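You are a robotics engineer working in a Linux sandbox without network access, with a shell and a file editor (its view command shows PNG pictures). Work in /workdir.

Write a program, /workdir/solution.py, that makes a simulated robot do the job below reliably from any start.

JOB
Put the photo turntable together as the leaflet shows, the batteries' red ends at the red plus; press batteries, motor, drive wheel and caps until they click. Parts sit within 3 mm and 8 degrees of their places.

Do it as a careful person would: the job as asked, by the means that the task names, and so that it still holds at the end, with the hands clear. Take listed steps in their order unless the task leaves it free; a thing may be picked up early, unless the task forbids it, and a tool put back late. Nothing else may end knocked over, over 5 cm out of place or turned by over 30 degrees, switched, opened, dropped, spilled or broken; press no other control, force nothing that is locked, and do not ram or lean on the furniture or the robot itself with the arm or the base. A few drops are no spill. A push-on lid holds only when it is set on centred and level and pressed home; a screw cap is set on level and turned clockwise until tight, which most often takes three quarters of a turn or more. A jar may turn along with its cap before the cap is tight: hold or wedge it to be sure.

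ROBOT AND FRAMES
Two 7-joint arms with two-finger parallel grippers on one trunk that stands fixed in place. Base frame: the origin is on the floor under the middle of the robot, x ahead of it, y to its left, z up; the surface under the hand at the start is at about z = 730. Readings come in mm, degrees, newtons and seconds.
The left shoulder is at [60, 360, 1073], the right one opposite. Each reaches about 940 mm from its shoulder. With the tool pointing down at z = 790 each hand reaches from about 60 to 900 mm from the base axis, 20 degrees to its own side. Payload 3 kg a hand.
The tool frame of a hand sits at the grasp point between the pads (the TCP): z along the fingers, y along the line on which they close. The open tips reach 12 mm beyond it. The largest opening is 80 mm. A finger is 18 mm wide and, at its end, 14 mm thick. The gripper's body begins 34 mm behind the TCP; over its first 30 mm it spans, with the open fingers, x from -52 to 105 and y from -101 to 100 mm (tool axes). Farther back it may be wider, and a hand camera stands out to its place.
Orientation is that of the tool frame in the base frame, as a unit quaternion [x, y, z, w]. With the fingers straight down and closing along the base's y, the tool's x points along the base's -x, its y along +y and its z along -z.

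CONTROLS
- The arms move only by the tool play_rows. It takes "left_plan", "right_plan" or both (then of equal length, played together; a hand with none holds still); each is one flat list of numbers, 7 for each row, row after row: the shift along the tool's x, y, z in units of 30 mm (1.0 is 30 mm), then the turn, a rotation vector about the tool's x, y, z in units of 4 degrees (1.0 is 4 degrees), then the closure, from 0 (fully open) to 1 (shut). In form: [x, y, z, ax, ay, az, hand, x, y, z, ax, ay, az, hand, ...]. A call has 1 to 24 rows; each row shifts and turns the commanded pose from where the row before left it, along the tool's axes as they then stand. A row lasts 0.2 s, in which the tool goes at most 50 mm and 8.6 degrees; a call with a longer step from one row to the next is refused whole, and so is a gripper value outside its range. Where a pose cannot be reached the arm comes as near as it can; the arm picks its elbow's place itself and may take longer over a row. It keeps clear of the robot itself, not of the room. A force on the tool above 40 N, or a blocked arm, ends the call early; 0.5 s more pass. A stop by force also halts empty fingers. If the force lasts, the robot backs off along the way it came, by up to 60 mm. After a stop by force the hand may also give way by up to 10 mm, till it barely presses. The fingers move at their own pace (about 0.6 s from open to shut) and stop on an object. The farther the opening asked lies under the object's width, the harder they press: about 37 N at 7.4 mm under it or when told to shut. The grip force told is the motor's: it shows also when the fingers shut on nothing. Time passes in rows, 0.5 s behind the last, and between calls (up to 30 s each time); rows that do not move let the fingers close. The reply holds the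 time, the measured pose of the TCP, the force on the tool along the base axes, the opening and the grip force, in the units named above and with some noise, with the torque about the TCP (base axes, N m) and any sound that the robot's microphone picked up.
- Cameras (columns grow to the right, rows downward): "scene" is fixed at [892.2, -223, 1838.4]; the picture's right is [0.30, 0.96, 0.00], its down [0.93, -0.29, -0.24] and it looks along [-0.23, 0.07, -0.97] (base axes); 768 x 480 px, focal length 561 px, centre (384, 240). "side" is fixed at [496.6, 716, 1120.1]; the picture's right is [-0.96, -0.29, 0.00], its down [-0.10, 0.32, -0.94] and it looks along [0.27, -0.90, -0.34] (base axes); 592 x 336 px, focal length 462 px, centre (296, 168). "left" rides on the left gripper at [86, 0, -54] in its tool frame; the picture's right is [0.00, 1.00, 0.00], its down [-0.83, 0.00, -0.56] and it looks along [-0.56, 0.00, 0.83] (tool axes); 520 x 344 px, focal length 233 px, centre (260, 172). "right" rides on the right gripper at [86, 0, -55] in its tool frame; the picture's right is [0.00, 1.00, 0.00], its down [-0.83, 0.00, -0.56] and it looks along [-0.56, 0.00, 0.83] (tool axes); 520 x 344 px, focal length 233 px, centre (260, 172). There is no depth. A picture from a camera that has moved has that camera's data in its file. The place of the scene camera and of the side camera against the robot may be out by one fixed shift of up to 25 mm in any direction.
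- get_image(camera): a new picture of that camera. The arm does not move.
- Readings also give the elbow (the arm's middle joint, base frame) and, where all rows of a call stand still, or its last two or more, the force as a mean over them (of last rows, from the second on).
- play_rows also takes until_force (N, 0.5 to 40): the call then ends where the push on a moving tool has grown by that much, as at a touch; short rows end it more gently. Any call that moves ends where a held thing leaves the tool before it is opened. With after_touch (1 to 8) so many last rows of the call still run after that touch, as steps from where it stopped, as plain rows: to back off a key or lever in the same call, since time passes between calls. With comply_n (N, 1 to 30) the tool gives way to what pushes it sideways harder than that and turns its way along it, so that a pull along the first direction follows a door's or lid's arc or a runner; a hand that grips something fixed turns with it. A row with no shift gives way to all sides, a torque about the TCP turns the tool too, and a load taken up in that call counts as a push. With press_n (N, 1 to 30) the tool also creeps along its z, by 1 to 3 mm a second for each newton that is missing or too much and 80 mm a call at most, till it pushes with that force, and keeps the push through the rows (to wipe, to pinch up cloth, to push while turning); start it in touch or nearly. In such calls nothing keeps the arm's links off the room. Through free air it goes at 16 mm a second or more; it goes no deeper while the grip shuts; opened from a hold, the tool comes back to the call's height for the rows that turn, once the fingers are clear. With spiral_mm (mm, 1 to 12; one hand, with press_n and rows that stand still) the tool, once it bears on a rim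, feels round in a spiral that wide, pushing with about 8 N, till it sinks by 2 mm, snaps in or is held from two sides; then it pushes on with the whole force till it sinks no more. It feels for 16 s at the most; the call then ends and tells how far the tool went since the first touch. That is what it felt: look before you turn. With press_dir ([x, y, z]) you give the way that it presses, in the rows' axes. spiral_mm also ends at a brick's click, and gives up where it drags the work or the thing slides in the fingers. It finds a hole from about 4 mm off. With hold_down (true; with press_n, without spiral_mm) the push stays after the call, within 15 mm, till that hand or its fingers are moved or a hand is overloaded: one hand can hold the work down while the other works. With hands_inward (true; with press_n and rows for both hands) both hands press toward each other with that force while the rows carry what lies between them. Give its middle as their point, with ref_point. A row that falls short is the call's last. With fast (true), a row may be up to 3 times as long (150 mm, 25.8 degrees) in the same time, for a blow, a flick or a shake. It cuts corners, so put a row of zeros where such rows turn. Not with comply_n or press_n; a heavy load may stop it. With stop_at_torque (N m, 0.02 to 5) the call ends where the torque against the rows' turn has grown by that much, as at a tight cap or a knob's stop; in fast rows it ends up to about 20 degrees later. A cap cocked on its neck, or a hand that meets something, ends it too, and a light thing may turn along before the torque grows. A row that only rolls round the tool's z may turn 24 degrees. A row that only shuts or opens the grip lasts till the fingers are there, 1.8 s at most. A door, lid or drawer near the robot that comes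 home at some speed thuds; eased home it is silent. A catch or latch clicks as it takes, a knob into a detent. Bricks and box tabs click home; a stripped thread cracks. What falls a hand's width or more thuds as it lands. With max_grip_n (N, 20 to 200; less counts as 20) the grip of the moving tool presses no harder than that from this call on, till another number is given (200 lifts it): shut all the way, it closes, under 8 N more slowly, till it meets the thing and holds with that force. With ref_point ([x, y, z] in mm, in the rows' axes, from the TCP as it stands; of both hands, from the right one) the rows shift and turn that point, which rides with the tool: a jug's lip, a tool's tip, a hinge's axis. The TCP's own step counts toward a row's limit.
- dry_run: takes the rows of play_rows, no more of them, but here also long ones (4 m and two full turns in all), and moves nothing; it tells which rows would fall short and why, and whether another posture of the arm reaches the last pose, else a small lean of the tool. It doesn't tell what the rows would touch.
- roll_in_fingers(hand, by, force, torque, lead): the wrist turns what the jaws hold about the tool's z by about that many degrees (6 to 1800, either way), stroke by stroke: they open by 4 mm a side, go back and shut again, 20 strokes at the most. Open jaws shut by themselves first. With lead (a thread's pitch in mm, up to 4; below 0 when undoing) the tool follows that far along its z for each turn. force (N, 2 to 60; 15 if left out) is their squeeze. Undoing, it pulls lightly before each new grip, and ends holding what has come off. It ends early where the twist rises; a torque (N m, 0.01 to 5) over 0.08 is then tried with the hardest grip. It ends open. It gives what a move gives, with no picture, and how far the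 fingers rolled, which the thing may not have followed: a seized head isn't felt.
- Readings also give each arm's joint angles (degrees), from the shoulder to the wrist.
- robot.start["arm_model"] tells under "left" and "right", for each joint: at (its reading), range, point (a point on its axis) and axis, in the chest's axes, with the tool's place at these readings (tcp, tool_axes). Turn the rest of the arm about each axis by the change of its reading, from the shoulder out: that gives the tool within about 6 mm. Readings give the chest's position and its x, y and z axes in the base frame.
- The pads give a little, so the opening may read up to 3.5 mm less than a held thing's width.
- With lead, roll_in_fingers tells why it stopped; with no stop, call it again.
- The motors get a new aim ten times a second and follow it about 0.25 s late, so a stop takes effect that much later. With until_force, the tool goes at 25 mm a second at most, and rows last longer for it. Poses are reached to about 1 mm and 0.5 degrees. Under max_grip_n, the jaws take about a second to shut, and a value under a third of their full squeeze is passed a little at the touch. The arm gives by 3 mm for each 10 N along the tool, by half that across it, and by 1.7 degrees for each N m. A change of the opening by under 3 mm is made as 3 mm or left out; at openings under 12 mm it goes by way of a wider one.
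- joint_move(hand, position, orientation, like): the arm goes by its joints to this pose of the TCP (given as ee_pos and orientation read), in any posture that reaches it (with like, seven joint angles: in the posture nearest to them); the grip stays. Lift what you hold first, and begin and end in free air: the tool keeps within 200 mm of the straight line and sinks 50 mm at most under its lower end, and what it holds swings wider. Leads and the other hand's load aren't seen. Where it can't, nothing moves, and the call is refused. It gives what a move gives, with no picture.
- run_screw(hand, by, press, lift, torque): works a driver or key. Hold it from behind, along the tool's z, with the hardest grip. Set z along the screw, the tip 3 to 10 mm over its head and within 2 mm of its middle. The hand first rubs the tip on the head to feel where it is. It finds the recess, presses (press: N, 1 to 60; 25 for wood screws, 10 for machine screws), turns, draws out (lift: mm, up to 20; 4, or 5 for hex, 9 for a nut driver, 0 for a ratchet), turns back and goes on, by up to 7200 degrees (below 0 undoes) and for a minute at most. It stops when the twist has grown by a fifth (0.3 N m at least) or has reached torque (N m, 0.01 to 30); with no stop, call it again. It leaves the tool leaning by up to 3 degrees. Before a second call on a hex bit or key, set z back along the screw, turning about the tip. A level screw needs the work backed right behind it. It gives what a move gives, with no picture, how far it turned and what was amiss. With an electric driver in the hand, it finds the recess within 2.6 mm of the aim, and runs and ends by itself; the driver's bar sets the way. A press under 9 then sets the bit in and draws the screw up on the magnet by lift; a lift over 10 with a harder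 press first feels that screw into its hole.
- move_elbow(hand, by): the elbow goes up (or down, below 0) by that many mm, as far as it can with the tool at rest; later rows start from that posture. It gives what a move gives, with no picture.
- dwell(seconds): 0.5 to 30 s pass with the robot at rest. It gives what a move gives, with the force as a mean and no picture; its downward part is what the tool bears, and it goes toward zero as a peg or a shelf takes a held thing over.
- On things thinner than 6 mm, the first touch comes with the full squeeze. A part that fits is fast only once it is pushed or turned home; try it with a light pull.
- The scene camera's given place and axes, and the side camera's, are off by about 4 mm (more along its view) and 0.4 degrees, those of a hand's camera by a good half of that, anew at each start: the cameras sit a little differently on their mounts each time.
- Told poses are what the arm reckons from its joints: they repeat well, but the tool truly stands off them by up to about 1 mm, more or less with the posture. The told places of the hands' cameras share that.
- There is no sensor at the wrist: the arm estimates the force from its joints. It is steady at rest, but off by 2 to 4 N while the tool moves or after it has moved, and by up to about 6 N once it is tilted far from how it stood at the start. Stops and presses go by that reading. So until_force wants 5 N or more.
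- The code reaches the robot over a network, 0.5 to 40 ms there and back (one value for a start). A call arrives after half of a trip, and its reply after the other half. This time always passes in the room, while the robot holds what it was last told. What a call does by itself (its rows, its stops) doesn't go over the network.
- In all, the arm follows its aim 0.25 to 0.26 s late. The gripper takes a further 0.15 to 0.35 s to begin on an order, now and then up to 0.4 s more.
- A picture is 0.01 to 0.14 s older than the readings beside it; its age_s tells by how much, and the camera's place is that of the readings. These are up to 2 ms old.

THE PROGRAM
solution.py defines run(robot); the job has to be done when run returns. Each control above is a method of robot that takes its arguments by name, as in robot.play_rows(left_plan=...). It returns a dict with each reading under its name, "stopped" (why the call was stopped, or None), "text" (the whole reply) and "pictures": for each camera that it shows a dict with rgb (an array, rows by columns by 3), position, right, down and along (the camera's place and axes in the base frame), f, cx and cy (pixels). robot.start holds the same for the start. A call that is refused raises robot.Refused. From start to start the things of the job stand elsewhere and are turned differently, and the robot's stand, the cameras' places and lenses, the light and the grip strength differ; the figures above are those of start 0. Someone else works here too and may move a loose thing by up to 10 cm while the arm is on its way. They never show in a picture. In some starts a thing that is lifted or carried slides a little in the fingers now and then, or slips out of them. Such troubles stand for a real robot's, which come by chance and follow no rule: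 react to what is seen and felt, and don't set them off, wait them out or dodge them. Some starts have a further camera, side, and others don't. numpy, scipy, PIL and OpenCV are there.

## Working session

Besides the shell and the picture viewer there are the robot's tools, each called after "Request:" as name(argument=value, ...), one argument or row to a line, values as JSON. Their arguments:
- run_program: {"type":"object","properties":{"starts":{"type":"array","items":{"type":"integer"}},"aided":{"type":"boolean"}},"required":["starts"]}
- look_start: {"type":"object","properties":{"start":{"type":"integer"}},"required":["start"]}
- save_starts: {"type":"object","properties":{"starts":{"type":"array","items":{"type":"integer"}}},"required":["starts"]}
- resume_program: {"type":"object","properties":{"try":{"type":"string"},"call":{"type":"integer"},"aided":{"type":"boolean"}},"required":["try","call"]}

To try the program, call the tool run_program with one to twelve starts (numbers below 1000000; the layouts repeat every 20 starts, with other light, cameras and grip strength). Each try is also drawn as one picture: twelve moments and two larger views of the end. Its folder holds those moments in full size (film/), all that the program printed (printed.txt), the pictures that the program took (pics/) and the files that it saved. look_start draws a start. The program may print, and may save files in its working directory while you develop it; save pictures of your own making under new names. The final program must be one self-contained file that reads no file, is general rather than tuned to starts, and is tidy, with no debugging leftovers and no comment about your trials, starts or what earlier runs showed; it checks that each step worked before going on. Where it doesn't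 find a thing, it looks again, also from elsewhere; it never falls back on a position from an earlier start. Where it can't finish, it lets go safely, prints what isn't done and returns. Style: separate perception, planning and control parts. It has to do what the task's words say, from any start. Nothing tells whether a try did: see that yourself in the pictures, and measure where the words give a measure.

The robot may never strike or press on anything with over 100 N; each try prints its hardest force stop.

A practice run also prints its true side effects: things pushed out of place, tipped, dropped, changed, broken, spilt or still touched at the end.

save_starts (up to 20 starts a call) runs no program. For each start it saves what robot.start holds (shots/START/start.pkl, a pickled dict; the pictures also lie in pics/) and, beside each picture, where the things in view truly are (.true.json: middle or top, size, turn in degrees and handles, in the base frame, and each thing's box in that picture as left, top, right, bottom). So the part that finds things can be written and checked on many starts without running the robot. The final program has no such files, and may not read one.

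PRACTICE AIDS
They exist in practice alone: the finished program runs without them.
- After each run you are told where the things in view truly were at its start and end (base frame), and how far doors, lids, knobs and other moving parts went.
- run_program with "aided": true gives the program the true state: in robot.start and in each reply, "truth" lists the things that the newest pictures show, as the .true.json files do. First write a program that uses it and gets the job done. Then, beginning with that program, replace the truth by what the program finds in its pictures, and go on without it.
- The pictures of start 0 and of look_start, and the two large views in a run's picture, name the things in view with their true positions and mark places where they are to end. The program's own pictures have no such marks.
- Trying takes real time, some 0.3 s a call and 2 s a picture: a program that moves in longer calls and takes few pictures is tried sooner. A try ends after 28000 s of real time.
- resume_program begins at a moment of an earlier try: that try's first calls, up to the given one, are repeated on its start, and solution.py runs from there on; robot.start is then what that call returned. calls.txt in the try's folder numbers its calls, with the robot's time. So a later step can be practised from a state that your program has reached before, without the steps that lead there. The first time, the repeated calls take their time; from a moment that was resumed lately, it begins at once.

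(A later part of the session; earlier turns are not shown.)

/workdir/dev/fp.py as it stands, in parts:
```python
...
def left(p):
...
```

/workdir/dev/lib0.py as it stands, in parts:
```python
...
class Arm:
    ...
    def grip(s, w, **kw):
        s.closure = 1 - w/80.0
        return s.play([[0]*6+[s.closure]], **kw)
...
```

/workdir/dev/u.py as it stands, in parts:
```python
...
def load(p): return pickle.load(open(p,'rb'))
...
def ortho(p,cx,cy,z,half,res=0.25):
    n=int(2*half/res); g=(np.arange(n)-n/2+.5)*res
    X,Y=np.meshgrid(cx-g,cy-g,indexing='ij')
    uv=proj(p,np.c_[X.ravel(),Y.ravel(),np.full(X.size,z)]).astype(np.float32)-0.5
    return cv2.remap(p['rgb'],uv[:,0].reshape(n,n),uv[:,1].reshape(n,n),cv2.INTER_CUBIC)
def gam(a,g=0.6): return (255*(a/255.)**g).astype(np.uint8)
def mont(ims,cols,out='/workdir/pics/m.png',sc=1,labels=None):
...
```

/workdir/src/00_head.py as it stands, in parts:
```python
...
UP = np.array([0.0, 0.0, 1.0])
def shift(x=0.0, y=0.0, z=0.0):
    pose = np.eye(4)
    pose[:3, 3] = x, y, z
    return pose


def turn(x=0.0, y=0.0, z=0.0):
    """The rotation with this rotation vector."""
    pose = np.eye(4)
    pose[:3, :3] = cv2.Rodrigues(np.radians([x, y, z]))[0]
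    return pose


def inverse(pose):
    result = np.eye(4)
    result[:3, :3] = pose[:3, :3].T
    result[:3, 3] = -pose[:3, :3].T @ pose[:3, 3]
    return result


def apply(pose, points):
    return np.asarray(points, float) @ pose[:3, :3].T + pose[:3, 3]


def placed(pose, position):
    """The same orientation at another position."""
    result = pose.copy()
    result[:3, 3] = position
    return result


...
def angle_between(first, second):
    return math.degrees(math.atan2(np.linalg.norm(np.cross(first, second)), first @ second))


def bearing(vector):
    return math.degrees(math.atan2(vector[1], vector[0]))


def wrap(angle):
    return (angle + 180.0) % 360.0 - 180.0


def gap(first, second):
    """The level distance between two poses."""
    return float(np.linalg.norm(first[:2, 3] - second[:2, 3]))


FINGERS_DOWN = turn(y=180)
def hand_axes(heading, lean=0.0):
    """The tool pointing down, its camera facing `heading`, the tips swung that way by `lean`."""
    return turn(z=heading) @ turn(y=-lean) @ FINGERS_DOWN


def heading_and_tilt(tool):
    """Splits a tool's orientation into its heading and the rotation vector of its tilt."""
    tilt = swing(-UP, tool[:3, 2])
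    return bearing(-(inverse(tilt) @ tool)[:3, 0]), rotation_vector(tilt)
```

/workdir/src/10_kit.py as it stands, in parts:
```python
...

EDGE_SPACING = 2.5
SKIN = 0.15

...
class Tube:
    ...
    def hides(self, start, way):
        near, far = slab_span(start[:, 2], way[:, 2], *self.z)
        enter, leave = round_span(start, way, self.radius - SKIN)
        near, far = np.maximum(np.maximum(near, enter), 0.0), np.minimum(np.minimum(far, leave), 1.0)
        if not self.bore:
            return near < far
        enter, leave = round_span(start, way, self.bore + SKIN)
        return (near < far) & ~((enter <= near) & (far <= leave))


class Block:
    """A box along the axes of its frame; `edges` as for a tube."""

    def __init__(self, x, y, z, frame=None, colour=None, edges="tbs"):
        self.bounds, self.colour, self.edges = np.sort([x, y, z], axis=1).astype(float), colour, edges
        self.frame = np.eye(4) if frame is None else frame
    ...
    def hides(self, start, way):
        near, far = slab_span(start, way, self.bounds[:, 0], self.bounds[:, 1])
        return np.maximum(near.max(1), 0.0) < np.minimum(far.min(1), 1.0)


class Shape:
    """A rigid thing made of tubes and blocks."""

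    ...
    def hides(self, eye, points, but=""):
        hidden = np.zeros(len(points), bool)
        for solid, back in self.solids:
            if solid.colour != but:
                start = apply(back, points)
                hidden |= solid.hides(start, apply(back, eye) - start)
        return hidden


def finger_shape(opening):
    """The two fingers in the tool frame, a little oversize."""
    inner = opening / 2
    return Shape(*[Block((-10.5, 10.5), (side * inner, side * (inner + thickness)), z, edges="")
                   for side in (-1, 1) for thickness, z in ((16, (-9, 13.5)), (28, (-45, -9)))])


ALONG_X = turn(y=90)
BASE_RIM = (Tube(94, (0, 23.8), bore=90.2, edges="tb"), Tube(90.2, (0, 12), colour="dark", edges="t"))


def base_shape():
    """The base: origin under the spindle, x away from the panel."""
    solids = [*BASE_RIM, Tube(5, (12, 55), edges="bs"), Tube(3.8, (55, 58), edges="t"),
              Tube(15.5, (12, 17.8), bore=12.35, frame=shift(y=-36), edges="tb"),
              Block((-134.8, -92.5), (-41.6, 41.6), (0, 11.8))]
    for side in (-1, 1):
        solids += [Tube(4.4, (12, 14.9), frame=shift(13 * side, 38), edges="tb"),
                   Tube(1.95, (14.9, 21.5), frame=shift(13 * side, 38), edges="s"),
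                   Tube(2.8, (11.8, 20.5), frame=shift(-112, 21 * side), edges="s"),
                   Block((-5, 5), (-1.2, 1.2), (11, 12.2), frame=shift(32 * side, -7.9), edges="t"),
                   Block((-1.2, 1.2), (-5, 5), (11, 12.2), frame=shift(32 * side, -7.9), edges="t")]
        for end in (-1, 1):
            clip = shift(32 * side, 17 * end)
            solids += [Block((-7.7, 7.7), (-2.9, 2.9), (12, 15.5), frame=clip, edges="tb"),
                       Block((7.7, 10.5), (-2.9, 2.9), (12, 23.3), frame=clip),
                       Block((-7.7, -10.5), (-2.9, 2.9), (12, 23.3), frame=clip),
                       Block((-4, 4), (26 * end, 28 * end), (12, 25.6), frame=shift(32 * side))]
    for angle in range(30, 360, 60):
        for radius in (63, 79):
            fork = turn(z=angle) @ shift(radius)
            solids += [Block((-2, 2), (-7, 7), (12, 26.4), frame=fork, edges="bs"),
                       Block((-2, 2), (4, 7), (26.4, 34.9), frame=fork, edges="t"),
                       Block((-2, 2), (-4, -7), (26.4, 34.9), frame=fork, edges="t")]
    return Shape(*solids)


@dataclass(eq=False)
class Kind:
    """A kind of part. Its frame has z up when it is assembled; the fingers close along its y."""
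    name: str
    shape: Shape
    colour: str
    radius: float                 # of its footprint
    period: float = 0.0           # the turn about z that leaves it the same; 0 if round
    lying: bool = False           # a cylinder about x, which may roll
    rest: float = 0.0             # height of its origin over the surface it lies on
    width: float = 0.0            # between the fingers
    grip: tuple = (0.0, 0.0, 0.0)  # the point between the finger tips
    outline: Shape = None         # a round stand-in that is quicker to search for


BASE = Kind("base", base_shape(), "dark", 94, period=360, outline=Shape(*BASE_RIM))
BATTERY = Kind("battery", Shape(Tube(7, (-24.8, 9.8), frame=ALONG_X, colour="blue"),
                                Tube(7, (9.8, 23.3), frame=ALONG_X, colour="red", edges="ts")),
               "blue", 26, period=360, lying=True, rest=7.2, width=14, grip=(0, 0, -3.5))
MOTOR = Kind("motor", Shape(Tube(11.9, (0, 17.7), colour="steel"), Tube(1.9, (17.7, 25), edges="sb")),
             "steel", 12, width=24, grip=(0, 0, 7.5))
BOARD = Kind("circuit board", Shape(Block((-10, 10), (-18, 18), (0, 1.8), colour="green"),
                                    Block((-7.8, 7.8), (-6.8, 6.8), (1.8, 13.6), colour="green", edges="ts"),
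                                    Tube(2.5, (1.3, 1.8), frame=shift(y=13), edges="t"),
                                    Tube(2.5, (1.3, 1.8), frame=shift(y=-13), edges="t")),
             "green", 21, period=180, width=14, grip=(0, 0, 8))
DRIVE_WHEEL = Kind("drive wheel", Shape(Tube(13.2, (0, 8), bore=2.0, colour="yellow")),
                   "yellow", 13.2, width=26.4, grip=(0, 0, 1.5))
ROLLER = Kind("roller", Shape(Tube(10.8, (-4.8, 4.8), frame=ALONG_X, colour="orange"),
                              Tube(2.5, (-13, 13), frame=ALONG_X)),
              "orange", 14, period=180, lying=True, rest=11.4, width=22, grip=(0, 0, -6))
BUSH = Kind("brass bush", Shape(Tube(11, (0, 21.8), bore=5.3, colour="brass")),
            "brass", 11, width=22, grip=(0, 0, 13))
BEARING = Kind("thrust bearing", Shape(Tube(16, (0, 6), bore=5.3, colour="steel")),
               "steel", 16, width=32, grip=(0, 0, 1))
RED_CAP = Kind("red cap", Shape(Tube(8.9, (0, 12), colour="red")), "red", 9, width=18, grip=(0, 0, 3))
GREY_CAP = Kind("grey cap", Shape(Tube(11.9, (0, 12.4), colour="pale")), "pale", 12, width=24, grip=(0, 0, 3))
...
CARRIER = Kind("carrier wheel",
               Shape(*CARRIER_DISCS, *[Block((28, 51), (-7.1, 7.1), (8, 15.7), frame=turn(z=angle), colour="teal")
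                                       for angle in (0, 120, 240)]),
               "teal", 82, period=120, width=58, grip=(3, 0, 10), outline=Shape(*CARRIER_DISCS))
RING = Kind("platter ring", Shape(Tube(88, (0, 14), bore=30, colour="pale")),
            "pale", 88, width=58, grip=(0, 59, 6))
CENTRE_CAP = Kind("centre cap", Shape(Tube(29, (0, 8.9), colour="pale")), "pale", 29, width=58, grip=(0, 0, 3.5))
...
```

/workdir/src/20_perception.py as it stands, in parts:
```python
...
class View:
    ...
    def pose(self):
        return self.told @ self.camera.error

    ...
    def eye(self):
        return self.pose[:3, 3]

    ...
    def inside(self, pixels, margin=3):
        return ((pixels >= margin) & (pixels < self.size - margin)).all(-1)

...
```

View /workdir/start0/pics/000_scene.png

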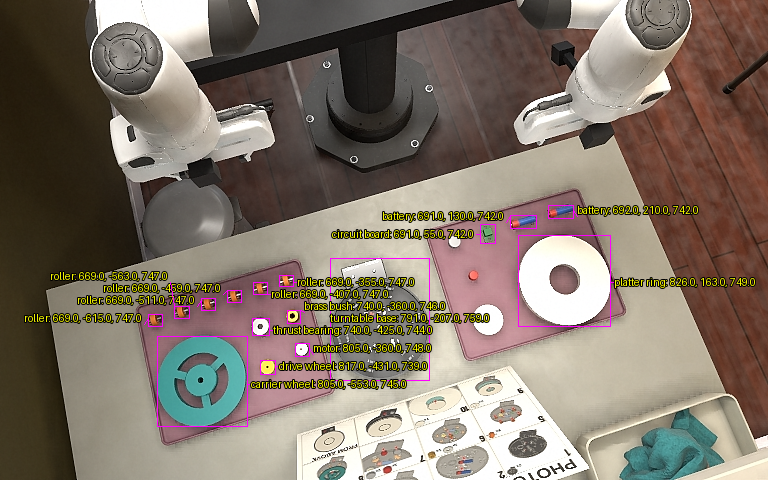

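```bash
cd /workdir; python3 -c "
import sys; sys.path.insert(0,'dev')
from u import *
L=load('runs/007_start1/log.pkl')
E=[e for e in L if e['tag'] in('battery','platter ring','thrust bearing','roller','circuit board','surveyM')]
mont([gam(e['pic']['rgb'],0.8) for e in E],3,labels=[e['tag'] for e in E])
"
```

```text
(no output)
```

View /workdir/pics/m.png

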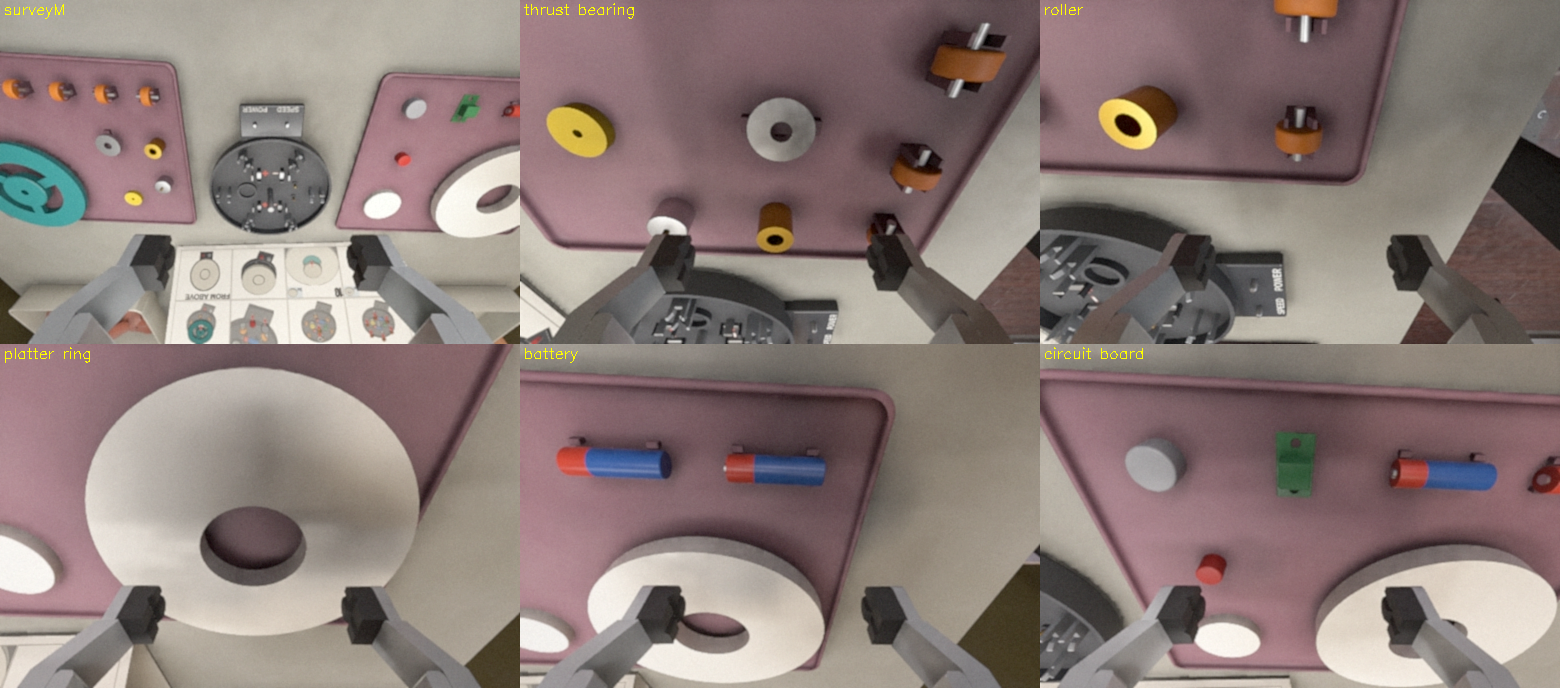

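```bash
cd /workdir; python3 - <<'EOF'
import re
p='src/10_kit.py'; s=open(p).read()
s=s.replace('''        return (near < far) & ~((enter <= near) & (far <= leave))
''','''        return (near < far) & ~((enter <= near) & (far <= leave))

    def excess(self, points):
        """How far the points lie beyond its bounds, radially and along z."""
        radial = np.hypot(points[:, 0], points[:, 1])
        radial = np.maximum(radial - self.radius, self.bore - radial if self.bore else -np.inf)
        return np.c_[radial, np.maximum(self.z[0] - points[:, 2], points[:, 2] - self.z[1])]
''')
s=s.replace('''        return np.maximum(near.max(1), 0.0) < np.minimum(far.min(1), 1.0)
''','''        return np.maximum(near.max(1), 0.0) < np.minimum(far.min(1), 1.0)

    def excess(self, points):
        return np.maximum(self.bounds[:, 0] - points, points - self.bounds[:, 1])
''')
s=s.replace('''        return hidden


def finger_shape''','''        return hidden

    def distance(self, points):
        """The least distance of any of the points from the shape; below 0 if one is inside."""
        least = np.inf
        for solid, back in self.solids:
            excess = solid.excess(apply(back, points))
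            least = min(least, (np.linalg.norm(np.maximum(excess, 0), axis=1) + np.minimum(excess.max(1), 0)).min())
        return least


def finger_shape''')
s=s.replace('width=24, grip=(0, 0, 7.5))','width=24, grip=(2.5, 0, 7.5))')
s+='''

@dataclass(eq=False)
class Step:
    """One part and its seat in the base's frame."""
    kind: Kind
    seat: np.ndarray
    entry: float          # how far above its seat the part meets what guides it
    release: float = 0.0  # how far above its seat the fingers let it go
    clicks: bool = False


def leaflet(plus_sides):
    """The steps in the leaflet's order; `plus_sides` tell on which side of y each battery's plus lies."""
    return [*[Step(BATTERY, shift(x, 0, 22.5) @ turn(z=90 * side), 10.5, clicks=True)
              for x, side in zip(BATTERY_BAYS, plus_sides)],
            Step(MOTOR, shift(0, -36, 12), 6, clicks=True),
            Step(BOARD, shift(0, 38, 15) @ turn(z=90), 7.5, release=1),
            Step(DRIVE_WHEEL, shift(0, -36, 30), 8, clicks=True),
            *[Step(ROLLER, turn(z=angle) @ shift(71, 0, 29), 13, release=0.5) for angle in FORKS],
            Step(BUSH, shift(z=12), 46, release=3),
            Step(BEARING, shift(z=34), 24, release=0.5),
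            Step(RED_CAP, shift(-112, -21, 12), 9.5, clicks=True),
            Step(GREY_CAP, shift(-112, 21, 12), 9.5, clicks=True),
            Step(CARRIER, shift(z=32), 18, release=0.5),
            Step(RING, shift(z=48), 5, release=0.5),
            Step(CENTRE_CAP, shift(z=53), 9, release=6.5, clicks=True)]
'''
s=s.replace('''ALONG_X = turn(y=90)
''','''ALONG_X = turn(y=90)
BATTERY_BAYS = (32, -32)
FORKS = (30, 330, 90, 270, 150, 210)
''').replace('for angle in range(30, 360, 60):','for angle in FORKS:')
open(p,'w').write(s)
EOF
python3 - <<'EOF'
import sys; sys.path.insert(0,'/workdir/dev')
from u import *
import glob
# corridor between the trays, leaflet data, plus marks
for s in (0,1,5,18):
    for f in sorted(glob.glob(f'/workdir/shots/{s}/pics/*.true.json'))[:4]:
        T=json.load(open(f)); T=T if isinstance(T,list) else T.get('things',T)
        print(s,f[-24:],sorted(set(t['name'] for t in T)))
    break
ims=[]
for s in range(20):
    st=load(f'/workdir/shots/{s}/start.pkl'); p=st['pictures']['scene']
    o=ortho(p,770,-215,735,200,1.6)
    ims.append(gam(o,0.8))
mont(ims,7)
EOF
```

```text
0 /pics/000_left.true.json ['battery', 'brass bush', 'carrier wheel', 'circuit board', 'drive wheel', 'motor', 'platter ring', 'roller', 'thrust bearing', 'turntable base']
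0 pics/000_right.true.json ['battery', 'brass bush', 'carrier wheel', 'circuit board', 'drive wheel', 'motor', 'platter ring', 'roller', 'thrust bearing', 'turntable base']
0 pics/000_scene.true.json ['battery', 'brass bush', 'carrier wheel', 'circuit board', 'drive wheel', 'motor', 'platter ring', 'roller', 'thrust bearing', 'turntable base']
0 /pics/000_side.true.json ['battery', 'brass bush', 'carrier wheel', 'circuit board', 'drive wheel', 'motor', 'platter ring', 'roller', 'thrust bearing', 'turntable base']
```

View /workdir/pics/m.png

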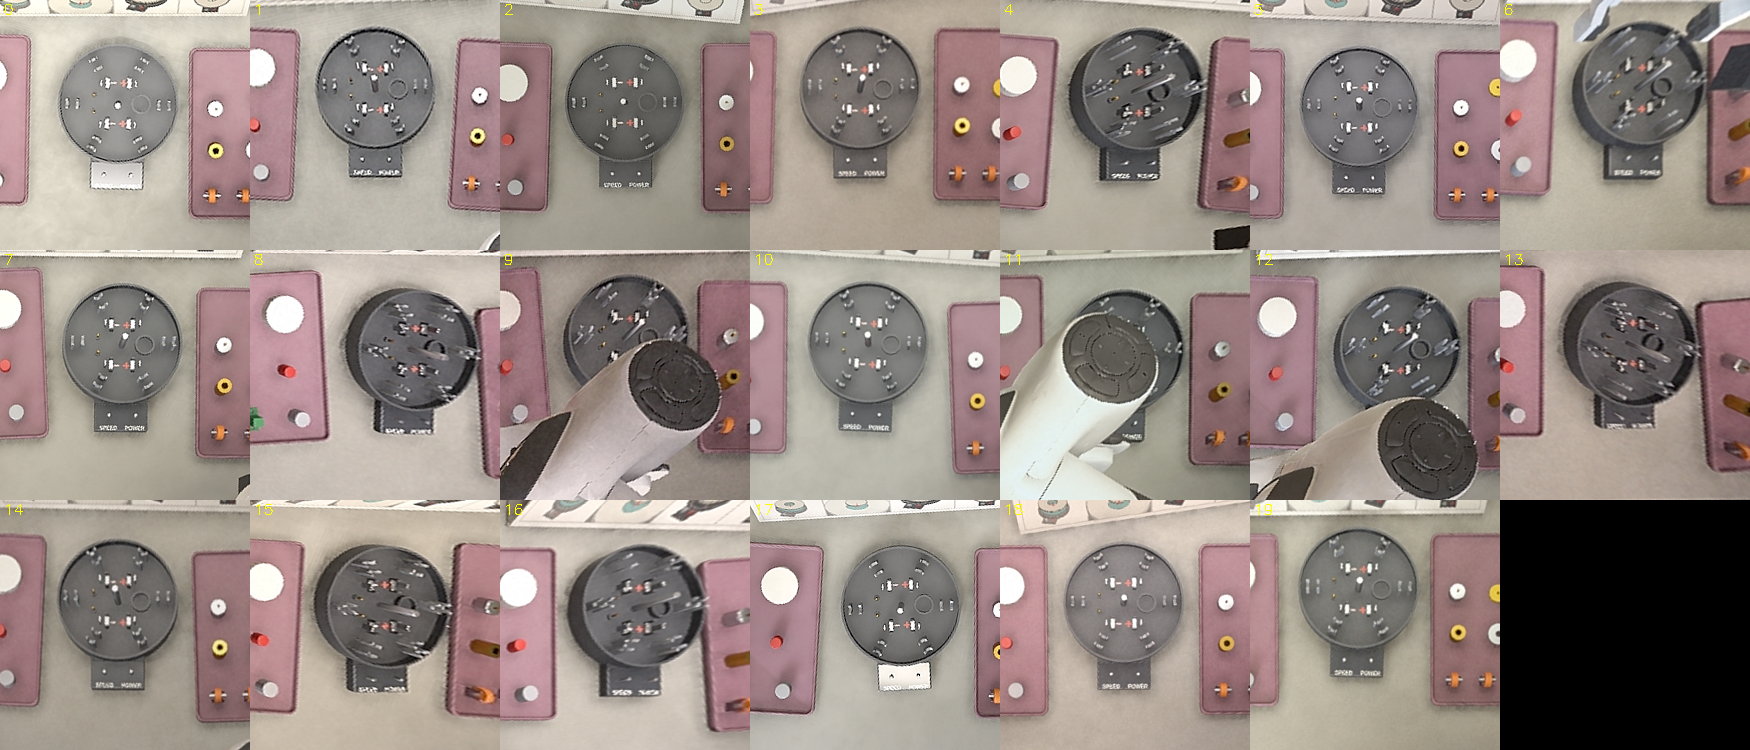

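```bash
cd /workdir; cat > src/30_planning.py <<'EOF'
# ----------------------------------------------------------------------------
# Planning
# ----------------------------------------------------------------------------

FULL_OPENING = 80.0
TIP = 12.0             # the finger tips reach this far beyond the TCP
TRAVEL = TABLE + 100   # at this height of the TCP a held part clears the turntable
PLAY = 1.8             # between each finger and a part that it has let go
ENOUGH_ROOM = 2.5
SLIGHT_LEANS = (0, 4, -4, 8, -8)
ALL_LEANS = SLIGHT_LEANS + (-14, -20, -25, -30)


class Reach:
    """Which tool poses an arm can take."""

    def __init__(self, start, side):
        model = start["arm_model"][side]
        points, axes = np.array(model["point"]), np.array(model["axis"])
        self.shoulder = points[1] + start["chest position"]
        self.length = np.linalg.norm(points[3] - points[1]) + np.linalg.norm(points[4] - points[3])
        self.wrist_back = (model["tcp"] - points[4]) @ np.array(model["tool_axes"])[2]
        self.wrist_aside = np.linalg.norm(np.cross(points[6] - points[4], axes[6]))
        tool = np.eye(4)
        tool[:3, :3] = np.array(model["tool_axes"]).T
        low, high = model["range"][6]
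        self.middle_twist = (heading_and_tilt(tool)[0] - bearing(model["tcp"] - points[1])
                             + np.sign(axes[6][2]) * ((low + high) / 2 - model["at"][6]))
        self.twist_range = (high - low) / 2

    def slack(self, tool):
        """How far the arm is from being stretched out."""
        offset = tool[:3, 3] - self.wrist_back * tool[:3, 2] - self.shoulder
        along = offset @ tool[:3, 2]
        aside = np.linalg.norm(offset - along * tool[:3, 2]) - self.wrist_aside
        return self.length - math.hypot(along, aside)

    def outward(self, pose):
        return bearing(pose[:3, 3] - self.shoulder)

    def twist(self, tool):
        """The last joint's angle from the middle of its range."""
        return wrap(heading_and_tilt(tool)[0] - self.outward(tool) - self.middle_twist)

    def unwound(self, tool):
        """The tool's heading, counted on within the wrist's range, and its tilt."""
        return self.outward(tool) + self.middle_twist + self.twist(tool), heading_and_tilt(tool)[1]

    def allows(self, tool, slack=5.0):
        return self.slack(tool) >= slack and abs(self.twist(tool)) <= self.twist_range - 8

    def strain(self, tool):
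        """A cost that grows as the arm nears its limits."""
        return 0.1 * max(0.0, 20.0 - self.slack(tool)) + (self.twist(tool) / self.twist_range) ** 2


def finger_points(opening):
    """Points on the fingers' outsides, in the tool frame."""
    return np.array([[x, side * (opening / 2 + share * thickness), z]
                     for z, thickness in ((12, 14), (8, 14), (4, 14), (0, 14), (-4, 14), (-8, 14),
                                          (-12, 18), (-16, 22), (-21, 26), (-27, 32))
                     for x in (-9, -4.5, 0, 4.5, 9) for share in (0, 0.33, 0.67, 1) for side in (-1, 1)])


PALM_POINTS = np.array([[x, y, -34.0] for x in np.linspace(-52, 105, 21) for y in np.linspace(-100, 100, 26)])


def room(tool, opening, obstacles):
    """The least distance between the hand and the obstacles, given as (shape, pose)."""
    fingers, palm = apply(tool, finger_points(opening)), apply(tool, PALM_POINTS)
    points = np.vstack([fingers, palm[palm[:, 2] < TRAVEL - 30]])
    return min([palm[:, 2].min() - TABLE - 12]
               + [shape.distance(apply(inverse(pose), points)) for shape, pose in obstacles if gap(pose, tool) < 250])


def holding(kind, lean=0.0, flip=0.0):
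    """The part's pose in the tool frame; a leaning hand keeps its lower corner at the grip."""
    tips = shift(*kind.grip) @ turn(z=flip) @ shift(lean / 6.0, 0, 9 * math.sin(math.radians(abs(lean))))
    return inverse(tips @ hand_axes(0, lean) @ shift(z=-TIP))


def symmetries(kind, rolls=(0,)):
    """The turns of a part that make no difference."""
    return [turn(z=spin) @ turn(x=roll) for spin in np.arange(0, 360, kind.period or 15)
            for roll in (rolls if kind.lying else (0,))]


@dataclass
class Approach:
    """A tool pose at which a part is taken or left."""
    tool: np.ndarray
    cost: float
    opening: float


def best_approach(reach, tools, openings, obstacles):
    """The reachable tool pose with the most room and the least strain, or None."""
    best = None
    costs = [(reach.strain(tool) + 0.04 * angle_between(tool[:3, 2], -UP)
              + 0.02 * (apply(tool, PALM_POINTS)[:, 0].max() - tool[0, 3]), tool)
             for tool in tools if reach.allows(tool)]
    for cost, tool in sorted(costs, key=lambda entry: entry[0]):
        for index, opening in enumerate(openings):
            if best and cost + index >= best.cost:
                break
            lack = max(0.0, ENOUGH_ROOM - room(tool, opening, obstacles))
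            if best is None or cost + index + 4 * lack < best.cost:
                best = Approach(tool, cost + index + 4 * lack, opening)
    return best


def plan_take(reach, part, hold, obstacles):
    kind = part.kind
    tools = [part.pose @ same @ inverse(hold) for same in symmetries(kind)]
    return best_approach(reach, tools, [kind.width + 2 * margin for margin in kind.margins], obstacles)


def plan_leave(reach, kind, place, hold, obstacles):
    tools = [place @ same @ inverse(hold) for same in symmetries(kind, (0, 8, -8, 15, -15))]
    return best_approach(reach, tools, [kind.width + 2 * PLAY], obstacles)


def plan_carry(reach, part, place, obstacles, leans):
    """The hold with which the arm best takes a part and leaves it at a place, with its taking; or None."""
    best, least = None, np.inf
    for lean in leans:
        for flip in (0, 180):
            if 0.3 * abs(lean) < least:
                hold = holding(part.kind, lean, flip)
                take = plan_take(reach, part, hold, obstacles)
                leave = take and plan_leave(reach, part.kind, place, hold, obstacles)
                if leave and 0.3 * abs(lean) + take.cost + leave.cost < least:
                    best, least = (hold, take), 0.3 * abs(lean) + take.cost + leave.cost
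    return best


def draw_needed(reach, base, steps):
    """How far the base must come toward its panel's side for the arm to reach every seat with ease."""
    for distance in range(0, 150, 5):
        tools = [placed(FINGERS_DOWN, (base @ shift(-distance) @ step.seat)[:3, 3] + TIP * UP) for step in steps]
        if min(map(reach.slack, tools)) >= 25:
            break
    return distance
EOF
python3 - <<'EOF'
p='/workdir/src/10_kit.py'; s=open(p).read()
s=s.replace('''    outline: Shape = None  ''','''    margins: tuple = (6, 3.5)     # between it and each open finger, best first
    outline: Shape = None  ''')
s=s.replace('grip=(3, 0, 10), outline','grip=(3, 0, 10), margins=(3.5,), outline')
s=s.replace('EDGE_SPACING = 2.5\n','TABLE = 730.0\nTRAY_FLOOR = TABLE + 5\nEDGE_SPACING = 2.5\n')
open(p,'w').write(s)
EOF
cat > dev/t_plan.py <<'EOF'
import sys,time,pickle
exec(''.join(open(f'/workdir/src/{f}').read() for f in ('00_head.py','10_kit.py','20_perception.py','30_planning.py')))
st=pickle.load(open('/workdir/shots/0/start.pkl','rb')); R=Reach(st,'right')
steps=leaflet((-1,-1))
for xy in ((816,-195),(800,-256),(812,-207)): print(draw_needed(R,shift(*xy,730),steps))
base=shift(740,-207,730); built=[]
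for s in steps:
    obs=[(BASE.shape,base)]+built; t=time.time(); out=[]
    for flip in (0,180):
        hold=holding(s.kind,0,flip); a=plan_leave(R,s.kind,base@s.seat@shift(z=s.release),hold,obs)
        if a: h,tl=heading_and_tilt(a.tool); out.append(f'h{h:.0f} tilt{tl.round(0)[:2]} room {room(a.tool,a.opening,obs):.1f} cost {a.cost:.1f} at {(a.tool[:3,3]-base[:3,3]).round(0)}')
    print(s.kind.name,out,f'{time.time()-t:.2f}s'); built.append((s.kind.shape,base@s.seat))
EOF
python3 dev/t_plan.py
```

```text
70
40
65
battery ['h-90 tilt[-0. 15.] room 1.2 cost 9.1 at [34.  0. 31.]', 'h90 tilt[ 0. 15.] room 1.2 cost 8.3 at [34.  0. 31.]'] 0.07s
battery ['h-90 tilt[ -0. -15.] room 1.2 cost 8.3 at [-34.   0.  31.]', 'h90 tilt[  0. -15.] room 1.2 cost 7.5 at [-34.   0.  31.]'] 0.07s
motor ['h-90 tilt[0. 0.] room 1.5 cost 6.7 at [  0. -38.  32.]', 'h90 tilt[0. 0.] room 1.5 cost 6.0 at [  0. -38.  32.]'] 0.29s
circuit board ['h90 tilt[0. 0.] room 2.5 cost 2.0 at [ 0. 38. 36.]', 'h90 tilt[0. 0.] room 2.5 cost 2.0 at [ 0. 38. 36.]'] 0.02s
drive wheel ['h90 tilt[0. 0.] room 3.6 cost 2.0 at [  0. -36.  44.]', 'h90 tilt[0. 0.] room 3.6 cost 2.0 at [  0. -36.  44.]'] 0.06s
roller ['h30 tilt[0. 0.] room 5.8 cost 1.9 at [61. 36. 36.]', 'h30 tilt[0. 0.] room 5.8 cost 1.9 at [61. 36. 36.]'] 0.03s
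roller ['h-30 tilt[0. 0.] room 5.8 cost 2.2 at [ 61. -36.  36.]', 'h-30 tilt[0. 0.] room 5.8 cost 2.2 at [ 61. -36.  36.]'] 0.03s
roller ['h90 tilt[0. 0.] room 5.8 cost 2.0 at [ 0. 71. 36.]', 'h90 tilt[0. 0.] room 5.8 cost 2.0 at [ 0. 71. 36.]'] 0.03s
roller ['h90 tilt[0. 0.] room 5.8 cost 2.1 at [  0. -71.  36.]', 'h90 tilt[0. 0.] room 5.8 cost 2.1 at [  0. -71.  36.]'] 0.04s
roller ['h-30 tilt[0. 0.] room 5.8 cost 2.2 at [-61.  36.  36.]', 'h-30 tilt[0. 0.] room 5.8 cost 2.2 at [-61.  36.  36.]'] 0.04s
roller ['h30 tilt[0. 0.] room 5.8 cost 1.9 at [-61. -36.  36.]', 'h30 tilt[0. 0.] room 5.8 cost 1.9 at [-61. -36.  36.]'] 0.04s
brass bush ['h45 tilt[0. 0.] room 1.7 cost 5.5 at [ 0.  0. 40.]', 'h45 tilt[0. 0.] room 1.7 cost 5.5 at [ 0.  0. 40.]'] 0.21s
thrust bearing ['h90 tilt[0. 0.] room 6.0 cost 2.0 at [ 0.  0. 48.]', 'h90 tilt[0. 0.] room 6.0 cost 2.0 at [ 0.  0. 48.]'] 0.07s
red cap ['h-0 tilt[0. 0.] room 3.2 cost 1.2 at [-112.  -21.   27.]', 'h-0 tilt[0. 0.] room 3.2 cost 1.2 at [-112.  -21.   27.]'] 0.04s
grey cap ['h-0 tilt[0. 0.] room 3.2 cost 1.2 at [-112.   21.   27.]', 'h-0 tilt[0. 0.] room 3.2 cost 1.2 at [-112.   21.   27.]'] 0.04s
carrier wheel ['h-0 tilt[0. 0.] room 4.5 cost 1.2 at [ 3.  0. 54.]', 'h60 tilt[0. 0.] room 10.8 cost 2.3 at [-2. -3. 54.]'] 0.02s
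platter ring ['h-0 tilt[0. 0.] room 1.6 cost 4.8 at [ 0. 59. 66.]', 'h-0 tilt[0. 0.] room 1.6 cost 4.7 at [  0. -59.  66.]'] 0.22s
centre cap ['h-0 tilt[0. 0.] room 1.0 cost 7.2 at [ 0.  0. 75.]', 'h-0 tilt[0. 0.] room 1.0 cost 7.2 at [ 0.  0. 75.]'] 0.23s
```

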